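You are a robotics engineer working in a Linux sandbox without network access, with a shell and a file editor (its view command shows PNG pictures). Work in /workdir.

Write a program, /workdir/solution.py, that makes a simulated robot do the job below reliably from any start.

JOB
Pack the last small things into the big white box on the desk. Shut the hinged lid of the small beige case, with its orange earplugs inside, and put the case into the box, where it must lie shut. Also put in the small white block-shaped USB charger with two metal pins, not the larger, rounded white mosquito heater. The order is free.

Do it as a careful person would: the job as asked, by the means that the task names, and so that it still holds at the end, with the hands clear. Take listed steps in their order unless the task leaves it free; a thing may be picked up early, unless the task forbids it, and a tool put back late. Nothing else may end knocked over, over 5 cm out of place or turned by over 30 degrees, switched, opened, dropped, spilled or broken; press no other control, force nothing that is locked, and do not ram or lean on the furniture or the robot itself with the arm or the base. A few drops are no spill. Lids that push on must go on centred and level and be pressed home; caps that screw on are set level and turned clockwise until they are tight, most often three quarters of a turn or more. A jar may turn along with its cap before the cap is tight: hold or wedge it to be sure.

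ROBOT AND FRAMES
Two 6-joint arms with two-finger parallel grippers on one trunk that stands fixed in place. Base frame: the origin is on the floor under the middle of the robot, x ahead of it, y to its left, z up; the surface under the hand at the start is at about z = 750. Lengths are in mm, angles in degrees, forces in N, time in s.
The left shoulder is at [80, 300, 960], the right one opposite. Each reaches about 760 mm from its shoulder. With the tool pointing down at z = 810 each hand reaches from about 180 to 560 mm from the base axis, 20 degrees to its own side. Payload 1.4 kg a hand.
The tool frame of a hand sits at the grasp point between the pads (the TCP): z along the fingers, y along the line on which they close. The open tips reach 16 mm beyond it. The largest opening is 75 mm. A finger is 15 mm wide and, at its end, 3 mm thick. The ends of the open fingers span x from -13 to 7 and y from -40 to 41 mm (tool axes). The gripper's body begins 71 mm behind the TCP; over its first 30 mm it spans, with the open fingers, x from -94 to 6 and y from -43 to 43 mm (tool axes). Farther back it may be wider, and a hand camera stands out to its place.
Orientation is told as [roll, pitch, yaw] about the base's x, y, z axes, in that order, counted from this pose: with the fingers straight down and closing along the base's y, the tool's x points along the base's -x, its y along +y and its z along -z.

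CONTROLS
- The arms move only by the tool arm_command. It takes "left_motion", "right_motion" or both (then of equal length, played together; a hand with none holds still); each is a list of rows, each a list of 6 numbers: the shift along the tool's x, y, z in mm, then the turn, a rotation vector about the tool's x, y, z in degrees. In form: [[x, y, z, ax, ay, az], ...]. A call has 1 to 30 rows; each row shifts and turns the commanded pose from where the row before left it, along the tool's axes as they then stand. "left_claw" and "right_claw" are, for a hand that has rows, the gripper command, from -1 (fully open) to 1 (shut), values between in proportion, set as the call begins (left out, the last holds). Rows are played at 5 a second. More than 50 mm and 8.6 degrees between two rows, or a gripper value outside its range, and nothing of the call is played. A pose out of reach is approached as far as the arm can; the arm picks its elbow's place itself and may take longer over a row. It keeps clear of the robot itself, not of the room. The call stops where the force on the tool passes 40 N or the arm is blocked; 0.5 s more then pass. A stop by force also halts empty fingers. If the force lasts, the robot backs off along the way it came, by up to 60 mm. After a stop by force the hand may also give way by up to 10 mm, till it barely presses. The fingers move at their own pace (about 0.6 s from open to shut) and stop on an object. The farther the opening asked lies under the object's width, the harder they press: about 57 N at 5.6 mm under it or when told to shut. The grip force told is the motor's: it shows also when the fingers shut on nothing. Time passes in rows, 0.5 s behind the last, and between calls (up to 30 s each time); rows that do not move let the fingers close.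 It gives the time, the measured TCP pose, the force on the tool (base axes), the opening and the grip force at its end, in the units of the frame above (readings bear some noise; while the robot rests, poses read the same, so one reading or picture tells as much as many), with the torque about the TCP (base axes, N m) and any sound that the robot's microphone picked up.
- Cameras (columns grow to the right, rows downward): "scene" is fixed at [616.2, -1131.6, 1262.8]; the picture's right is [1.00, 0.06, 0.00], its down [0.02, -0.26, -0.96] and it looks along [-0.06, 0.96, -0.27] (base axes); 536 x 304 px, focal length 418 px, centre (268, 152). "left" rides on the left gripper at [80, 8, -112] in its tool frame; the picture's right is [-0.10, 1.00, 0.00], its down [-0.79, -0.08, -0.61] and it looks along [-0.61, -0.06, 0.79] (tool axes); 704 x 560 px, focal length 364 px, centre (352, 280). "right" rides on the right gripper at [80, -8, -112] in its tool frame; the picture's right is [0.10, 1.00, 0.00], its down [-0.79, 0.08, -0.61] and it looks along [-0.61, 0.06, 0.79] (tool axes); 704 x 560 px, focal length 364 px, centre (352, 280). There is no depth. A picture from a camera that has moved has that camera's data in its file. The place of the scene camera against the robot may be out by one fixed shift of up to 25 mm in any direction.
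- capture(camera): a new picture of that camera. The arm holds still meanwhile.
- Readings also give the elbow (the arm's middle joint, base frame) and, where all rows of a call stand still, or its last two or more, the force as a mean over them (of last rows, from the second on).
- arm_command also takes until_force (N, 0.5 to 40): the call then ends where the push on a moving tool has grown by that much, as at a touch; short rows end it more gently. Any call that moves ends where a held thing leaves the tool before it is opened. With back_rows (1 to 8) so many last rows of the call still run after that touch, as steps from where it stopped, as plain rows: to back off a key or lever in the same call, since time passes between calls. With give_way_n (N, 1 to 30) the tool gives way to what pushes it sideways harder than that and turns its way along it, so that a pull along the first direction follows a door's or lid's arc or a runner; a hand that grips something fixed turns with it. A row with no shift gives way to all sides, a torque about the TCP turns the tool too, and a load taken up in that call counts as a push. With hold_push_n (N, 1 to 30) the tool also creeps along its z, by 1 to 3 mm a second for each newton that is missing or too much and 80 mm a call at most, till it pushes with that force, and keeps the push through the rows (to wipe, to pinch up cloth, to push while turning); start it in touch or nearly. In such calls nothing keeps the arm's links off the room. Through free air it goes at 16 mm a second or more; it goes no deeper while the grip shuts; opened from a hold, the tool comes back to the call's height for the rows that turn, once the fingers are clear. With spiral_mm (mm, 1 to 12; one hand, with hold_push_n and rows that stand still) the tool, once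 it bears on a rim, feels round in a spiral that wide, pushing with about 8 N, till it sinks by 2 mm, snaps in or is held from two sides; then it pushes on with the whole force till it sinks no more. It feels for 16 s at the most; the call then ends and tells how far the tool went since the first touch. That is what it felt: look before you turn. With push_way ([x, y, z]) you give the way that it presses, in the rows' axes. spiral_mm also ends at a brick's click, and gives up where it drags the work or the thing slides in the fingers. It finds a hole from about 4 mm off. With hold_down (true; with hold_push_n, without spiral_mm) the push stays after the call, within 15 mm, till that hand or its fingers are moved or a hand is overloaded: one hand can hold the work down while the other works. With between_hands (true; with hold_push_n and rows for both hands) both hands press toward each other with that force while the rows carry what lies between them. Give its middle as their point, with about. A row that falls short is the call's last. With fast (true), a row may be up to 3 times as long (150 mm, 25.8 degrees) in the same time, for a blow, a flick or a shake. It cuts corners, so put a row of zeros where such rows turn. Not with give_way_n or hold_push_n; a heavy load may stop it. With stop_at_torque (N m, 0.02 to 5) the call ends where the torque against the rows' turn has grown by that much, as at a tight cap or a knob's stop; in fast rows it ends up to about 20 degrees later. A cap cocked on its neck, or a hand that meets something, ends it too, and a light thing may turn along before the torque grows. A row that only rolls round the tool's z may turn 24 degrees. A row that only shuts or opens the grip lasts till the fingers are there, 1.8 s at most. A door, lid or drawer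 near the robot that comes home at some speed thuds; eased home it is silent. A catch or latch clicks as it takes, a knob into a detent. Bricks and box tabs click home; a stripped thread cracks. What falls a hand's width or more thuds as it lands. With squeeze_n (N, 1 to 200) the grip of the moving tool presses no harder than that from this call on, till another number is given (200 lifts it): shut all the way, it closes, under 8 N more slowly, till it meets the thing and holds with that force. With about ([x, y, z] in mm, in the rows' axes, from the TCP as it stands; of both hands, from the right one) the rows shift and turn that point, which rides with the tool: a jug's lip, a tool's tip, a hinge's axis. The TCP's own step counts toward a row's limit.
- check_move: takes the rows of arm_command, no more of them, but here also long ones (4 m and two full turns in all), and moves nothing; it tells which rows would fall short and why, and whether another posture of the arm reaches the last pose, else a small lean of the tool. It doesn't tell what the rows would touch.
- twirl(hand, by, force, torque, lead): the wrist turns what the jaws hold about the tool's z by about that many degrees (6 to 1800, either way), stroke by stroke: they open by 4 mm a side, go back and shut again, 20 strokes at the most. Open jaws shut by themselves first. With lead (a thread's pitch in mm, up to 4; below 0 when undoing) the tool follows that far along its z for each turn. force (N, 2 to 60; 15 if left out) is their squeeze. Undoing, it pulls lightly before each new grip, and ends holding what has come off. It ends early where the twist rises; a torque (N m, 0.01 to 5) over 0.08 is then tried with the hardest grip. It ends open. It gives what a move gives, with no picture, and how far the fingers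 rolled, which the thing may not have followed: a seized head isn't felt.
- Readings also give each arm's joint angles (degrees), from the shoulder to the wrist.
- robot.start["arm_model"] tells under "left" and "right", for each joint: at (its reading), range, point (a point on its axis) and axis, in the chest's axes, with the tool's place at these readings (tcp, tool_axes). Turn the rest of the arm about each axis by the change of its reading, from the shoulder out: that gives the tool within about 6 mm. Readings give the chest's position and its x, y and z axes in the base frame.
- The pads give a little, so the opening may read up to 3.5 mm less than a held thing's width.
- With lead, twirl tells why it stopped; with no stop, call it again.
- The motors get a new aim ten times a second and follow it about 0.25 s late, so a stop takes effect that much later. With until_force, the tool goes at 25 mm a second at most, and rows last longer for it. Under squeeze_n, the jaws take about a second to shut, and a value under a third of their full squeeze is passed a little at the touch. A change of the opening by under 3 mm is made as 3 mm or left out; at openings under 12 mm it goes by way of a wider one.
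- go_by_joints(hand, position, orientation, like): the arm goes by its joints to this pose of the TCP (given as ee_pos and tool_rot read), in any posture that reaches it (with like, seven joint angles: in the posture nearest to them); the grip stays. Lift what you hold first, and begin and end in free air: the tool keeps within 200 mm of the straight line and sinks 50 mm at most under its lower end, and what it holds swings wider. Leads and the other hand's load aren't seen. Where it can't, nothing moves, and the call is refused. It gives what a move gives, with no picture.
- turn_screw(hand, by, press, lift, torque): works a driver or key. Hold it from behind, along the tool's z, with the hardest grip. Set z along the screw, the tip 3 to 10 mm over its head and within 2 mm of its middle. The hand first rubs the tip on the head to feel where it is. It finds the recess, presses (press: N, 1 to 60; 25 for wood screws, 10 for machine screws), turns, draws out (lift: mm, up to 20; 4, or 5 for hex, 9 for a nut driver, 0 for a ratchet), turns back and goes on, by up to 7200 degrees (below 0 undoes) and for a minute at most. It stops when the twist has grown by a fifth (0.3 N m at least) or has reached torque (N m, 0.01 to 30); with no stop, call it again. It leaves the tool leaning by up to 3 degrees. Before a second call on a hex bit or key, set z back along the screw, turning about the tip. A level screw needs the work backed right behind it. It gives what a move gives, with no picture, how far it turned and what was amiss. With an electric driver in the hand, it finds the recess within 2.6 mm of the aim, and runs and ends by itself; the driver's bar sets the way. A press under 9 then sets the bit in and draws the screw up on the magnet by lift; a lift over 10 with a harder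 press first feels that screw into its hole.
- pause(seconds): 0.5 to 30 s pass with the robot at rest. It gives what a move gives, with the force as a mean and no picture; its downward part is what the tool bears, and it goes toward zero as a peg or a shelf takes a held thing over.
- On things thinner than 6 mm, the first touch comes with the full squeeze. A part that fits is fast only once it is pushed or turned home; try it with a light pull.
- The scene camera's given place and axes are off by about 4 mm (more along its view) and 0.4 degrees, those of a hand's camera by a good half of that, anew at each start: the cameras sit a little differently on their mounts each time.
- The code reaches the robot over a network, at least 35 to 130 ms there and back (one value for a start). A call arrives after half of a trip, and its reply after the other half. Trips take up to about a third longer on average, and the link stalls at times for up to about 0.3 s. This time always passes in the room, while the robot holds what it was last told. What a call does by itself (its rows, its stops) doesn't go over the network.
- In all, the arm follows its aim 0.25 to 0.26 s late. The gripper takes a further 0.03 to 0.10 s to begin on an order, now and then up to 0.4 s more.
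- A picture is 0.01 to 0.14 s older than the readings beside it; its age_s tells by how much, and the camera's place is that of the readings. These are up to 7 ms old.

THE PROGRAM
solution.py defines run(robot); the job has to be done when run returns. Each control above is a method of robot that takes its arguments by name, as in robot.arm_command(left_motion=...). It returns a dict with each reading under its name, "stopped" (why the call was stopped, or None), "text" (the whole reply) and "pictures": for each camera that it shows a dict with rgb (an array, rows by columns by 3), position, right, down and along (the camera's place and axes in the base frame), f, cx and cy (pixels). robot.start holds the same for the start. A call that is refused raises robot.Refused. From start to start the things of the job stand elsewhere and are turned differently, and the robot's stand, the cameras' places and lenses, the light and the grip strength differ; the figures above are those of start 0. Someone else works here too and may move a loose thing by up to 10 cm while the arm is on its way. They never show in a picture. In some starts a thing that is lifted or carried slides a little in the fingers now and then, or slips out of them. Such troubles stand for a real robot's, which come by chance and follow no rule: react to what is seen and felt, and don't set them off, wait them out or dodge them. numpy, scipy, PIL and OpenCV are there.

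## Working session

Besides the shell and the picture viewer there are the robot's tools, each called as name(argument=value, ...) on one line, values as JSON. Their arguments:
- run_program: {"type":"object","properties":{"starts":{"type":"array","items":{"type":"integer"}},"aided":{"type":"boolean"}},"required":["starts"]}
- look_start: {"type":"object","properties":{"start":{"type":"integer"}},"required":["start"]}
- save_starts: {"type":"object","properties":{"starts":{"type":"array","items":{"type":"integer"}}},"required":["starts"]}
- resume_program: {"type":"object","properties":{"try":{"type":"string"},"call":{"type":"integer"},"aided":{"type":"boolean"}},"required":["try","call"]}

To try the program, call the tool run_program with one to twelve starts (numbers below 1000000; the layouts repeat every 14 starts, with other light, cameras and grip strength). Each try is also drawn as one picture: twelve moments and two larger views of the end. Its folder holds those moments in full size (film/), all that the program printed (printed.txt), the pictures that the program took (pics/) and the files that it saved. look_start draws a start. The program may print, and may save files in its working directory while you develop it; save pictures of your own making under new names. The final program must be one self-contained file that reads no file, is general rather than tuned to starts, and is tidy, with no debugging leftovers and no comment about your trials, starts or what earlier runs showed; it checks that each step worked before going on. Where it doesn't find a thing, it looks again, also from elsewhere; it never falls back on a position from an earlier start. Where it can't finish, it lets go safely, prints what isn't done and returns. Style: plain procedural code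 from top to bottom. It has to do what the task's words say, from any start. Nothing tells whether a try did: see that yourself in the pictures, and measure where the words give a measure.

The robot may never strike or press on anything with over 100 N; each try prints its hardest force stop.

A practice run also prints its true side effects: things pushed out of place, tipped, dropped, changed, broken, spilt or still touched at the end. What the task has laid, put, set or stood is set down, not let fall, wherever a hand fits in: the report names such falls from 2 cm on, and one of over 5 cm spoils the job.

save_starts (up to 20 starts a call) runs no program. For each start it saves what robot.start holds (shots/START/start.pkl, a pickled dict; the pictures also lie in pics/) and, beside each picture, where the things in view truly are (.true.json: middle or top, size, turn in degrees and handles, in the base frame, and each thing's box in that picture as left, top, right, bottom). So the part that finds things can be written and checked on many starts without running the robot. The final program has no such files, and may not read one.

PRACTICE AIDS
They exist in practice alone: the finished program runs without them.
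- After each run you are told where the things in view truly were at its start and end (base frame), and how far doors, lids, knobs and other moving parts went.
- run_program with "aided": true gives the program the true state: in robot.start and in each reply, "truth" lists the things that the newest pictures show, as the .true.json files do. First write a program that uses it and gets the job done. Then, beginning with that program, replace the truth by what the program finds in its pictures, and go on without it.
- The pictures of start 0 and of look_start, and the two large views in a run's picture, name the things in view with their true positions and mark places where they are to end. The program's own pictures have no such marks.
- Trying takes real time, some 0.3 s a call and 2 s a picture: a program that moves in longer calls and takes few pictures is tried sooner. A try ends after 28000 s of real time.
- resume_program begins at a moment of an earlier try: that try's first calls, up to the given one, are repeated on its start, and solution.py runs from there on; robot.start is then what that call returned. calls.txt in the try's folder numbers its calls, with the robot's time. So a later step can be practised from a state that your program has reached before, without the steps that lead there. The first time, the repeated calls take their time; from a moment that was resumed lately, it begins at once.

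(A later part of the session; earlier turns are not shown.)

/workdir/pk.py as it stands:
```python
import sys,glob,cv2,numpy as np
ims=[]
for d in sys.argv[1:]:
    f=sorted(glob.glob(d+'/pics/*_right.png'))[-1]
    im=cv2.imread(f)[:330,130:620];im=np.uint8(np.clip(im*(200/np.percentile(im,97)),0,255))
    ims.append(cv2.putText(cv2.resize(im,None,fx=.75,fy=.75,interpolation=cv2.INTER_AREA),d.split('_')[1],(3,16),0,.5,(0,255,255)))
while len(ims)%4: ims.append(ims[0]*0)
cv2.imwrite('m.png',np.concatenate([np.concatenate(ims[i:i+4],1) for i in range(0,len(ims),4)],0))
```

run_program(starts=[7001,16180,26458,41421,73205,161803,223606,301029,434294,693147,707106,915965])

```text
start 7001: the program ran to its end; ended at 230 s after 125 calls; force stops 0; side effects: none; picture: runs/060_start7001/film.png
truly, at the start (base frame, mm): earplug case lid middle [508.0, 50.0, 785.0], turned to 100.0 degrees (shut 0.0, open 115.0); beige earplug case middle [480.0, 50.0, 757.0], turned -90.0 degrees; big white box middle [736.0, -13.0, 812.0], turned -91.0 degrees; white usb charger middle [500.0, -130.0, 763.0], turned -89.0 degrees; orange earplug middle [474.0, 50.0, 759.0], turned 0.0 degrees; orange earplug middle [486.0, 50.0, 759.0], turned -179.0 degrees; cap of the body lotion tube middle [637.0, -95.0, 767.0], turned -91.0 degrees; white tube of body lotion middle [690.0, -95.0, 760.0], turned -91.0 degrees; broad white shoe cloth carton middle [735.0, -136.0, 762.0], turned -91.0 degrees; pale pouch with a shower cap middle [686.0, -49.0, 759.0]; thick white supply flex middle [614.0, 612.0, 738.0]
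truly, at the end (base frame, mm): earplug case lid middle [692.0, -60.0, 781.0], turned to -0.0 degrees (shut 0.0, open 115.0); beige earplug case middle [693.0, -57.0, 770.0], turned -88.0 degrees; big white box middle [736.0, -13.0, 812.0], turned -91.0 degrees; white usb charger middle [717.0, -122.0, 785.0], turned 116.0 degrees; cap of the body lotion tube middle [637.0, -95.0, 767.0], turned -90.0 degrees; white tube of body lotion middle [690.0, -95.0, 760.0], turned -90.0 degrees; orange earplug middle [683.0, -66.0, 769.0], turned -4.0 degrees; broad white shoe cloth carton middle [735.0, -136.0, 762.0], turned -91.0 degrees; orange earplug middle [702.0, -66.0, 771.0], turned -172.0 degrees; pale pouch with a shower cap middle [686.0, -49.0, 760.0]; thick white supply flex middle [614.0, 612.0, 738.0]
truly, parts that move: earplug case lid turns from 0 (shut) to 115 (open) degrees: 100 at the start, -0 to 100 on the way, -0 at the end; red switch of the socket block turns from -12 (shut) to 12 (open) degrees: -12 at the start, -12 to -12 on the way, -12 at the end
The charger and the shut case are in the box.

start 16180: the program ran to its end; ended at 225 s after 125 calls; force stops 0; side effects: beige earplug case was let fall 2 cm into its place; picture: runs/060_start16180/film.png
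truly, at the start (base frame, mm): earplug case lid middle [508.0, 50.0, 785.0], turned to 100.0 degrees (shut 0.0, open 115.0); beige earplug case middle [480.0, 50.0, 757.0], turned -90.0 degrees; big white box middle [736.0, -13.0, 812.0], turned -91.0 degrees; white usb charger middle [500.0, -130.0, 763.0], turned -89.0 degrees; orange earplug middle [474.0, 50.0, 759.0], turned 0.0 degrees; orange earplug middle [486.0, 50.0, 759.0], turned -179.0 degrees; white carton of cotton pads middle [668.0, 122.0, 762.0], turned -91.0 degrees; flat white carton of floss middle [733.0, 121.0, 758.0], turned -91.0 degrees; thick white supply flex middle [614.0, 612.0, 738.0]; slim white toothbrush carton middle [739.0, 53.0, 762.0], turned -91.0 degrees; cap of the shampoo tube middle [722.0, 21.0, 767.0], turned -92.0 degrees
truly, at the end (base frame, mm): earplug case lid middle [694.0, -59.0, 781.0], turned to -0.0 degrees (shut 0.0, open 115.0); beige earplug case middle [695.0, -57.0, 771.0], turned -88.0 degrees; big white box middle [736.0, -13.0, 812.0], turned -91.0 degrees; white carton of cotton pads middle [668.0, 122.0, 762.0], turned -91.0 degrees; orange earplug middle [685.0, -57.0, 771.0], turned 4.0 degrees; orange earplug middle [701.0, -66.0, 771.0], turned -179.0 degrees; flat white carton of floss middle [733.0, 121.0, 758.0], turned -91.0 degrees; thick white supply flex middle [614.0, 612.0, 738.0]; slim white toothbrush carton middle [739.0, 53.0, 762.0], turned -91.0 degrees; cap of the shampoo tube middle [722.0, 21.0, 767.0], turned -92.0 degrees
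truly, parts that move: earplug case lid turns from 0 (shut) to 115 (open) degrees: 100 at the start, -0 to 100 on the way, -0 at the end; red switch of the socket block turns from -12 (shut) to 12 (open) degrees: -12 at the start, -12 to -12 on the way, -12 at the end
The charger and the shut case are in the box.

start 26458: the program ran to its end; ended at 230 s after 126 calls; force stops 0; side effects: none; picture: runs/060_start26458/film.png
truly, at the start (base frame, mm): earplug case lid middle [508.0, 50.0, 785.0], turned to 100.0 degrees (shut 0.0, open 115.0); beige earplug case middle [480.0, 50.0, 757.0], turned -90.0 degrees; big white box middle [736.0, -13.0, 812.0], turned -91.0 degrees; white usb charger middle [500.0, -130.0, 763.0], turned -89.0 degrees; orange earplug middle [474.0, 50.0, 759.0], turned 0.0 degrees; orange earplug middle [486.0, 50.0, 759.0], turned -179.0 degrees; white carton of cotton pads middle [668.0, 122.0, 762.0], turned -91.0 degrees; flat white carton of floss middle [733.0, 121.0, 758.0], turned -91.0 degrees; thick white supply flex middle [614.0, 612.0, 738.0]; slim white toothbrush carton middle [739.0, 53.0, 762.0], turned -91.0 degrees; cap of the shampoo tube middle [722.0, 21.0, 767.0], turned -92.0 degrees
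truly, at the end (base frame, mm): earplug case lid middle [701.0, -61.0, 780.0], turned to -0.0 degrees (shut 0.0, open 115.0); beige earplug case middle [703.0, -58.0, 770.0], turned -90.0 degrees; big white box middle [736.0, -13.0, 812.0], turned -91.0 degrees; white carton of cotton pads middle [668.0, 122.0, 762.0], turned -91.0 degrees; orange earplug middle [692.0, -67.0, 769.0], turned -24.0 degrees; flat white carton of floss middle [733.0, 121.0, 758.0], turned -91.0 degrees; orange earplug middle [704.0, -67.0, 769.0], turned 164.0 degrees; thick white supply flex middle [614.0, 612.0, 738.0]; slim white toothbrush carton middle [739.0, 53.0, 762.0], turned -91.0 degrees; cap of the shampoo tube middle [722.0, 21.0, 767.0], turned -92.0 degrees
truly, parts that move: earplug case lid turns from 0 (shut) to 115 (open) degrees: 100 at the start, -0 to 100 on the way, -0 at the end; red switch of the socket block turns from -12 (shut) to 12 (open) degrees: -12 at the start, -12 to -12 on the way, -12 at the end
The charger and the shut case are in the box.

start 41421: the program ran to its end; ended at 240 s after 124 calls; force stops 0; side effects: none; picture: runs/060_start41421/film.png
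truly, at the start (base frame, mm): earplug case lid middle [508.0, 50.0, 785.0], turned to 100.0 degrees (shut 0.0, open 115.0); beige earplug case middle [480.0, 50.0, 757.0], turned -90.0 degrees; big white box middle [736.0, -13.0, 812.0], turned -91.0 degrees; white usb charger middle [500.0, -130.0, 763.0], turned -89.0 degrees; orange earplug middle [474.0, 50.0, 759.0], turned 0.0 degrees; orange earplug middle [486.0, 50.0, 759.0], turned -179.0 degrees; white carton of cotton pads middle [668.0, 122.0, 762.0], turned -91.0 degrees; flat white carton of floss middle [733.0, 121.0, 758.0], turned -91.0 degrees; pale pouch with a shower cap middle [686.0, -49.0, 759.0]; thick white supply flex middle [614.0, 612.0, 738.0]; slim white toothbrush carton middle [739.0, 53.0, 762.0], turned -91.0 degrees; cap of the shampoo tube middle [722.0, 21.0, 767.0], turned -92.0 degrees
truly, at the end (base frame, mm): earplug case lid middle [701.0, -61.0, 780.0], turned to -0.0 degrees (shut 0.0, open 115.0); beige earplug case middle [702.0, -58.0, 770.0], turned -91.0 degrees; big white box middle [736.0, -13.0, 812.0], turned -91.0 degrees; white carton of cotton pads middle [668.0, 122.0, 762.0], turned -91.0 degrees; orange earplug middle [692.0, -67.0, 768.0], turned -13.0 degrees; flat white carton of floss middle [733.0, 121.0, 758.0], turned -91.0 degrees; orange earplug middle [700.0, -67.0, 769.0], turned 100.0 degrees; thick white supply flex middle [614.0, 612.0, 738.0]; pale pouch with a shower cap middle [687.0, -47.0, 759.0]; slim white toothbrush carton middle [739.0, 53.0, 762.0], turned -91.0 degrees; cap of the shampoo tube middle [722.0, 21.0, 767.0], turned -92.0 degrees
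truly, parts that move: earplug case lid turns from 0 (shut) to 115 (open) degrees: 100 at the start, -0 to 100 on the way, -0 at the end; red switch of the socket block turns from -12 (shut) to 12 (open) degrees: -12 at the start, -12 to -12 on the way, -12 at the end
The charger and the shut case are in the box.

start 73205: the program ran to its end; ended at 233 s after 130 calls; force stops 0; side effects: none; picture: runs/060_start73205/film.png
truly, at the start (base frame, mm): earplug case lid middle [508.0, 50.0, 785.0], turned to 100.0 degrees (shut 0.0, open 115.0); beige earplug case middle [480.0, 50.0, 757.0], turned -90.0 degrees; big white box middle [736.0, -13.0, 812.0], turned -91.0 degrees; white usb charger middle [500.0, -130.0, 763.0], turned -89.0 degrees; orange earplug middle [474.0, 50.0, 759.0], turned 0.0 degrees; orange earplug middle [486.0, 50.0, 759.0], turned -179.0 degrees; white carton of cotton pads middle [668.0, 122.0, 762.0], turned -91.0 degrees; flat white carton of floss middle [733.0, 121.0, 758.0], turned -91.0 degrees; thick white supply flex middle [614.0, 612.0, 738.0]; slim white toothbrush carton middle [739.0, 53.0, 762.0], turned -91.0 degrees
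truly, at the end (base frame, mm): earplug case lid middle [701.0, -61.0, 782.0], turned to -0.0 degrees (shut 0.0, open 115.0); beige earplug case middle [703.0, -59.0, 772.0], turned -86.0 degrees; big white box middle [729.0, -16.0, 812.0], turned -93.0 degrees; white carton of cotton pads middle [664.0, 120.0, 762.0], turned -93.0 degrees; orange earplug middle [698.0, -68.0, 771.0], turned -17.0 degrees; flat white carton of floss middle [729.0, 118.0, 758.0], turned -93.0 degrees; orange earplug middle [692.0, -58.0, 772.0], turned -24.0 degrees; thick white supply flex middle [614.0, 612.0, 738.0]; slim white toothbrush carton middle [733.0, 49.0, 762.0], turned -93.0 degrees
truly, parts that move: earplug case lid turns from 0 (shut) to 115 (open) degrees: 100 at the start, -0 to 100 on the way, -0 at the end; red switch of the socket block turns from -12 (shut) to 12 (open) degrees: -12 at the start, -12 to -12 on the way, -12 at the end
The charger and the shut case are in the box.

start 161803: the program ran to its end; ended at 232 s after 122 calls; force stops 0; side effects: none; picture: runs/060_start161803/film.png
truly, at the start (base frame, mm): earplug case lid middle [508.0, 50.0, 785.0], turned to 100.0 degrees (shut 0.0, open 115.0); beige earplug case middle [480.0, 50.0, 757.0], turned -90.0 degrees; big white box middle [736.0, -13.0, 812.0], turned -91.0 degrees; white usb charger middle [500.0, -130.0, 763.0], turned -89.0 degrees; orange earplug middle [474.0, 50.0, 759.0], turned 0.0 degrees; orange earplug middle [486.0, 50.0, 759.0], turned -179.0 degrees; cap of the body lotion tube middle [637.0, -95.0, 767.0], turned -91.0 degrees; white tube of body lotion middle [690.0, -95.0, 760.0], turned -91.0 degrees; broad white shoe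 cloth carton middle [735.0, -136.0, 762.0], turned -91.0 degrees; pale pouch with a shower cap middle [686.0, -49.0, 759.0]; thick white supply flex middle [614.0, 612.0, 738.0]
truly, at the end (base frame, mm): earplug case lid middle [699.0, -62.0, 781.0], turned to -0.0 degrees (shut 0.0, open 115.0); beige earplug case middle [700.0, -58.0, 772.0], turned -90.0 degrees; big white box middle [736.0, -13.0, 812.0], turned -91.0 degrees; white usb charger middle [724.0, -122.0, 785.0], turned 116.0 degrees; cap of the body lotion tube middle [637.0, -95.0, 767.0], turned -91.0 degrees; white tube of body lotion middle [690.0, -95.0, 760.0], turned -91.0 degrees; orange earplug middle [689.0, -67.0, 769.0], turned -110.0 degrees; broad white shoe cloth carton middle [735.0, -136.0, 762.0], turned -91.0 degrees; orange earplug middle [697.0, -67.0, 770.0], turned 12.0 degrees; pale pouch with a shower cap middle [684.0, -48.0, 760.0]; thick white supply flex middle [614.0, 612.0, 738.0]
truly, parts that move: earplug case lid turns from 0 (shut) to 115 (open) degrees: 100 at the start, -0 to 100 on the way, -0 at the end; red switch of the socket block turns from -12 (shut) to 12 (open) degrees: -12 at the start, -12 to -12 on the way, -12 at the end
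The charger and the shut case are in the box.

start 223606: the program ran to its end; ended at 239 s after 125 calls; force stops 0; side effects: none; picture: runs/060_start223606/film.png
truly, at the start (base frame, mm): earplug case lid middle [508.0, 50.0, 785.0], turned to 100.0 degrees (shut 0.0, open 115.0); beige earplug case middle [480.0, 50.0, 757.0], turned -90.0 degrees; big white box middle [736.0, -13.0, 812.0], turned -91.0 degrees; white usb charger middle [500.0, -130.0, 763.0], turned -89.0 degrees; orange earplug middle [474.0, 50.0, 759.0], turned 0.0 degrees; orange earplug middle [486.0, 50.0, 759.0], turned -179.0 degrees; white carton of cotton pads middle [668.0, 122.0, 762.0], turned -91.0 degrees; flat white carton of floss middle [733.0, 121.0, 758.0], turned -91.0 degrees; thick white supply flex middle [614.0, 612.0, 738.0]
truly, at the end (base frame, mm): earplug case lid middle [699.0, -61.0, 782.0], turned to -0.0 degrees (shut 0.0, open 115.0); beige earplug case middle [701.0, -58.0, 772.0], turned -90.0 degrees; big white box middle [736.0, -13.0, 812.0], turned -91.0 degrees; white carton of cotton pads middle [668.0, 122.0, 762.0], turned -91.0 degrees; orange earplug middle [690.0, -61.0, 771.0], turned -113.0 degrees; orange earplug middle [696.0, -67.0, 770.0], turned -8.0 degrees; flat white carton of floss middle [733.0, 121.0, 758.0], turned -91.0 degrees; thick white supply flex middle [614.0, 612.0, 738.0]
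truly, parts that move: earplug case lid turns from 0 (shut) to 115 (open) degrees: 100 at the start, -0 to 100 on the way, -0 at the end; red switch of the socket block turns from -12 (shut) to 12 (open) degrees: -12 at the start, -12 to -12 on the way, -12 at the end
The charger and the shut case are in the box.

start 301029: the program ran to its end; ended at 229 s after 126 calls; force stops 0; side effects: none; picture: runs/060_start301029/film.png
truly, at the start (base frame, mm): earplug case lid middle [508.0, 50.0, 785.0], turned to 100.0 degrees (shut 0.0, open 115.0); beige earplug case middle [480.0, 50.0, 757.0], turned -90.0 degrees; big white box middle [736.0, -13.0, 812.0], turned -91.0 degrees; white usb charger middle [500.0, -130.0, 763.0], turned -89.0 degrees; orange earplug middle [474.0, 50.0, 759.0], turned 0.0 degrees; orange earplug middle [486.0, 50.0, 759.0], turned -179.0 degrees; white carton of cotton pads middle [668.0, 122.0, 762.0], turned -91.0 degrees; flat white carton of floss middle [733.0, 121.0, 758.0], turned -91.0 degrees; pale pouch with a shower cap middle [686.0, -49.0, 759.0]; thick white supply flex middle [614.0, 612.0, 738.0]; slim white toothbrush carton middle [739.0, 53.0, 762.0], turned -91.0 degrees; cap of the shampoo tube middle [722.0, 21.0, 767.0], turned -92.0 degrees
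truly, at the end (base frame, mm): earplug case lid middle [694.0, -58.0, 781.0], turned to -0.0 degrees (shut 0.0, open 115.0); beige earplug case middle [695.0, -55.0, 771.0], turned -83.0 degrees; big white box middle [736.0, -13.0, 812.0], turned -91.0 degrees; white carton of cotton pads middle [668.0, 122.0, 762.0], turned -91.0 degrees; orange earplug middle [685.0, -65.0, 770.0], turned -6.0 degrees; orange earplug middle [694.0, -65.0, 771.0], turned 22.0 degrees; pale pouch with a shower cap middle [686.0, -49.0, 760.0]; flat white carton of floss middle [733.0, 121.0, 758.0], turned -91.0 degrees; thick white supply flex middle [614.0, 612.0, 738.0]; slim white toothbrush carton middle [739.0, 53.0, 762.0], turned -91.0 degrees; cap of the shampoo tube middle [722.0, 21.0, 767.0], turned -92.0 degrees
truly, parts that move: earplug case lid turns from 0 (shut) to 115 (open) degrees: 100 at the start, -0 to 100 on the way, -0 at the end; red switch of the socket block turns from -12 (shut) to 12 (open) degrees: -12 at the start, -12 to -12 on the way, -12 at the end
The charger and the shut case are in the box.

start 434294: the program ran to its end; ended at 224 s after 121 calls; force stops 0; side effects: none; picture: runs/060_start434294/film.png
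truly, at the start (base frame, mm): earplug case lid middle [508.0, 0.0, 785.0], turned to 100.0 degrees (shut 0.0, open 115.0); beige earplug case middle [480.0, 0.0, 757.0], turned -90.0 degrees; big white box middle [736.0, -63.0, 812.0], turned -91.0 degrees; white usb charger middle [500.0, -180.0, 763.0], turned -89.0 degrees; orange earplug middle [474.0, 0.0, 759.0], turned 0.0 degrees; orange earplug middle [486.0, 0.0, 759.0], turned -179.0 degrees; thick white supply flex middle [614.0, 562.0, 738.0]
truly, at the end (base frame, mm): earplug case lid middle [689.0, -105.0, 781.0], turned to -0.0 degrees (shut 0.0, open 115.0); beige earplug case middle [691.0, -104.0, 771.0], turned -90.0 degrees; big white box middle [736.0, -63.0, 812.0], turned -91.0 degrees; orange earplug middle [683.0, -112.0, 771.0], turned -30.0 degrees; orange earplug middle [680.0, -96.0, 772.0], turned -135.0 degrees; thick white supply flex middle [614.0, 562.0, 738.0]
truly, parts that move: earplug case lid turns from 0 (shut) to 115 (open) degrees: 100 at the start, -0 to 100 on the way, -0 at the end
The charger and the shut case are in the box.

start 693147: the program ran to its end; ended at 262 s after 134 calls; force stops 0; side effects: none; picture: runs/060_start693147/film.png
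truly, at the start (base frame, mm): earplug case lid middle [508.0, 50.0, 785.0], turned to 100.0 degrees (shut 0.0, open 115.0); beige earplug case middle [480.0, 50.0, 757.0], turned -90.0 degrees; big white box middle [736.0, -13.0, 812.0], turned -91.0 degrees; white usb charger middle [500.0, -130.0, 763.0], turned -89.0 degrees; orange earplug middle [474.0, 50.0, 759.0], turned 0.0 degrees; orange earplug middle [486.0, 50.0, 759.0], turned -179.0 degrees; cap of the body lotion tube middle [637.0, -95.0, 767.0], turned -91.0 degrees; white tube of body lotion middle [690.0, -95.0, 760.0], turned -91.0 degrees; broad white shoe cloth carton middle [735.0, -136.0, 762.0], turned -91.0 degrees; pale pouch with a shower cap middle [686.0, -49.0, 759.0]; thick white supply flex middle [614.0, 612.0, 738.0]
truly, at the end (base frame, mm): earplug case lid middle [698.0, -61.0, 783.0], turned to -0.0 degrees (shut 0.0, open 115.0); beige earplug case middle [699.0, -58.0, 773.0], turned -90.0 degrees; big white box middle [736.0, -13.0, 812.0], turned -91.0 degrees; white usb charger middle [716.0, -123.0, 785.0], turned 123.0 degrees; cap of the body lotion tube middle [637.0, -95.0, 767.0], turned -90.0 degrees; white tube of body lotion middle [690.0, -95.0, 760.0], turned -90.0 degrees; orange earplug middle [697.0, -75.0, 769.0], turned 93.0 degrees; broad white shoe cloth carton middle [735.0, -136.0, 762.0], turned -91.0 degrees; orange earplug middle [701.0, -67.0, 771.0], turned -94.0 degrees; pale pouch with a shower cap middle [686.0, -50.0, 759.0]; thick white supply flex middle [614.0, 612.0, 738.0]
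truly, parts that move: earplug case lid turns from 0 (shut) to 115 (open) degrees: 100 at the start, -0 to 100 on the way, -0 at the end; red switch of the socket block turns from -12 (shut) to 12 (open) degrees: -12 at the start, -12 to -12 on the way, -12 at the end
The charger and the shut case are in the box.

start 707106: the program ran to its end; ended at 240 s after 133 calls; force stops 0; side effects: none; picture: runs/060_start707106/film.png
truly, at the start (base frame, mm): earplug case lid middle [508.0, 50.0, 785.0], turned to 100.0 degrees (shut 0.0, open 115.0); beige earplug case middle [480.0, 50.0, 757.0], turned -90.0 degrees; big white box middle [736.0, -13.0, 812.0], turned -91.0 degrees; white usb charger middle [500.0, -130.0, 763.0], turned -89.0 degrees; orange earplug middle [474.0, 50.0, 759.0], turned 0.0 degrees; orange earplug middle [486.0, 50.0, 759.0], turned -179.0 degrees; cap of the body lotion tube middle [637.0, -95.0, 767.0], turned -91.0 degrees; white tube of body lotion middle [690.0, -95.0, 760.0], turned -91.0 degrees; broad white shoe cloth carton middle [735.0, -136.0, 762.0], turned -91.0 degrees; pale pouch with a shower cap middle [686.0, -49.0, 759.0]; thick white supply flex middle [614.0, 612.0, 738.0]
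truly, at the end (base frame, mm): earplug case lid middle [696.0, -56.0, 782.0], turned to -0.0 degrees (shut 0.0, open 115.0); beige earplug case middle [698.0, -55.0, 771.0], turned -90.0 degrees; big white box middle [736.0, -13.0, 812.0], turned -91.0 degrees; white usb charger middle [720.0, -121.0, 785.0], turned 112.0 degrees; cap of the body lotion tube middle [637.0, -95.0, 767.0], turned -91.0 degrees; white tube of body lotion middle [690.0, -95.0, 760.0], turned -91.0 degrees; orange earplug middle [692.0, -64.0, 771.0], turned -6.0 degrees; broad white shoe cloth carton middle [735.0, -136.0, 762.0], turned -91.0 degrees; orange earplug middle [687.0, -50.0, 772.0], turned -15.0 degrees; thick white supply flex middle [614.0, 612.0, 738.0]; pale pouch with a shower cap middle [685.0, -49.0, 760.0]
truly, parts that move: earplug case lid turns from 0 (shut) to 115 (open) degrees: 100 at the start, -0 to 100 on the way, -0 at the end; red switch of the socket block turns from -12 (shut) to 12 (open) degrees: -12 at the start, -12 to -12 on the way, -12 at the end
The charger and the shut case are in the box.

start 915965: the program ran to its end; ended at 226 s after 126 calls; force stops 0; side effects: none; picture: runs/060_start915965/film.png
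truly, at the start (base frame, mm): earplug case lid middle [508.0, 50.0, 785.0], turned to 100.0 degrees (shut 0.0, open 115.0); beige earplug case middle [480.0, 50.0, 757.0], turned -90.0 degrees; big white box middle [736.0, -13.0, 812.0], turned -91.0 degrees; white usb charger middle [500.0, -130.0, 763.0], turned -89.0 degrees; orange earplug middle [474.0, 50.0, 759.0], turned 0.0 degrees; orange earplug middle [486.0, 50.0, 759.0], turned -179.0 degrees; cap of the body lotion tube middle [637.0, -95.0, 767.0], turned -91.0 degrees; white tube of body lotion middle [690.0, -95.0, 760.0], turned -91.0 degrees; broad white shoe cloth carton middle [735.0, -136.0, 762.0], turned -91.0 degrees; pale pouch with a shower cap middle [686.0, -49.0, 759.0]; thick white supply flex middle [614.0, 612.0, 738.0]
truly, at the end (base frame, mm): earplug case lid middle [690.0, -51.0, 781.0], turned to -0.0 degrees (shut 0.0, open 115.0); beige earplug case middle [692.0, -51.0, 770.0], turned -94.0 degrees; big white box middle [736.0, -13.0, 812.0], turned -91.0 degrees; white usb charger middle [714.0, -122.0, 785.0], turned 119.0 degrees; cap of the body lotion tube middle [637.0, -95.0, 767.0], turned -91.0 degrees; white tube of body lotion middle [690.0, -95.0, 760.0], turned -91.0 degrees; orange earplug middle [685.0, -60.0, 771.0], turned -7.0 degrees; broad white shoe cloth carton middle [735.0, -136.0, 762.0], turned -91.0 degrees; orange earplug middle [681.0, -43.0, 771.0], turned -10.0 degrees; pale pouch with a shower cap middle [686.0, -50.0, 759.0]; thick white supply flex middle [614.0, 612.0, 738.0]
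truly, parts that move: earplug case lid turns from 0 (shut) to 115 (open) degrees: 100 at the start, -0 to 100 on the way, -0 at the end; red switch of the socket block turns from -12 (shut) to 12 (open) degrees: -12 at the start, -12 to -12 on the way, -12 at the end
The charger and the shut case are in the box.
```

```bash
cd /workdir && python3 pk.py runs/060_* && md5sum solution.py runs/060_start915965/solution.py
```

```text
75cad4c925bbd301ad38e74952e9e269  solution.py
75cad4c925bbd301ad38e74952e9e269  runs/060_start915965/solution.py
```

View /workdir/m.png

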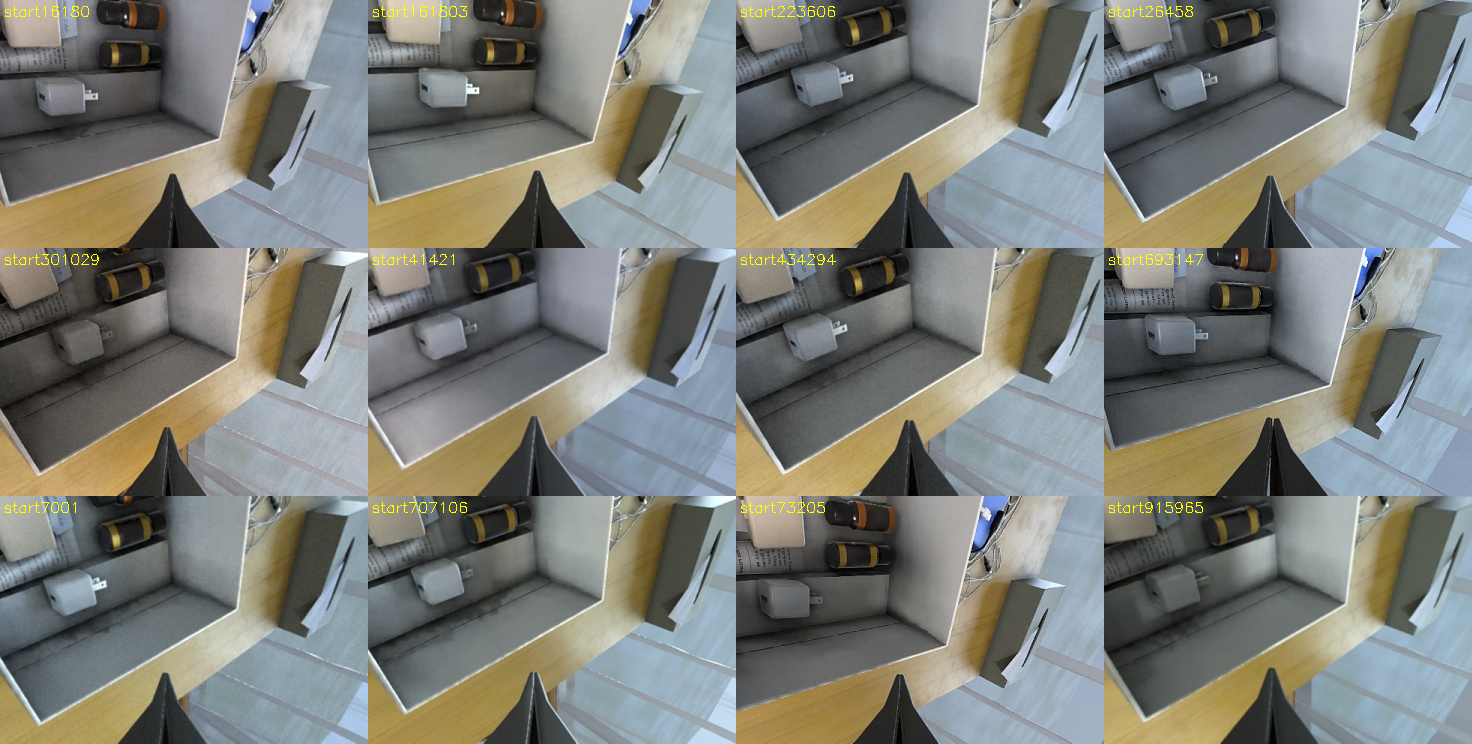

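View /workdir/runs/060_start693147/film.png

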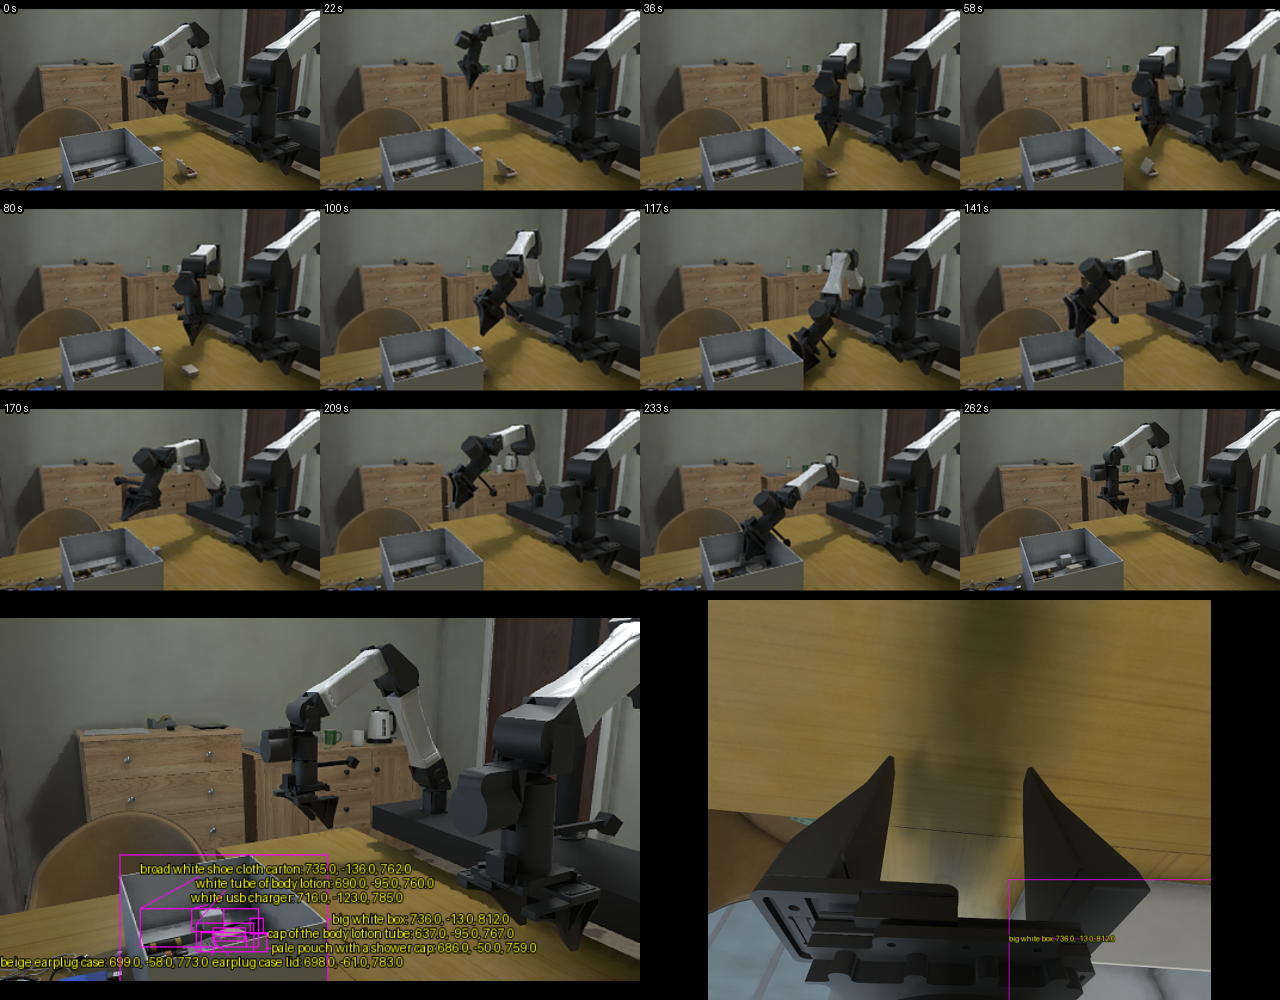

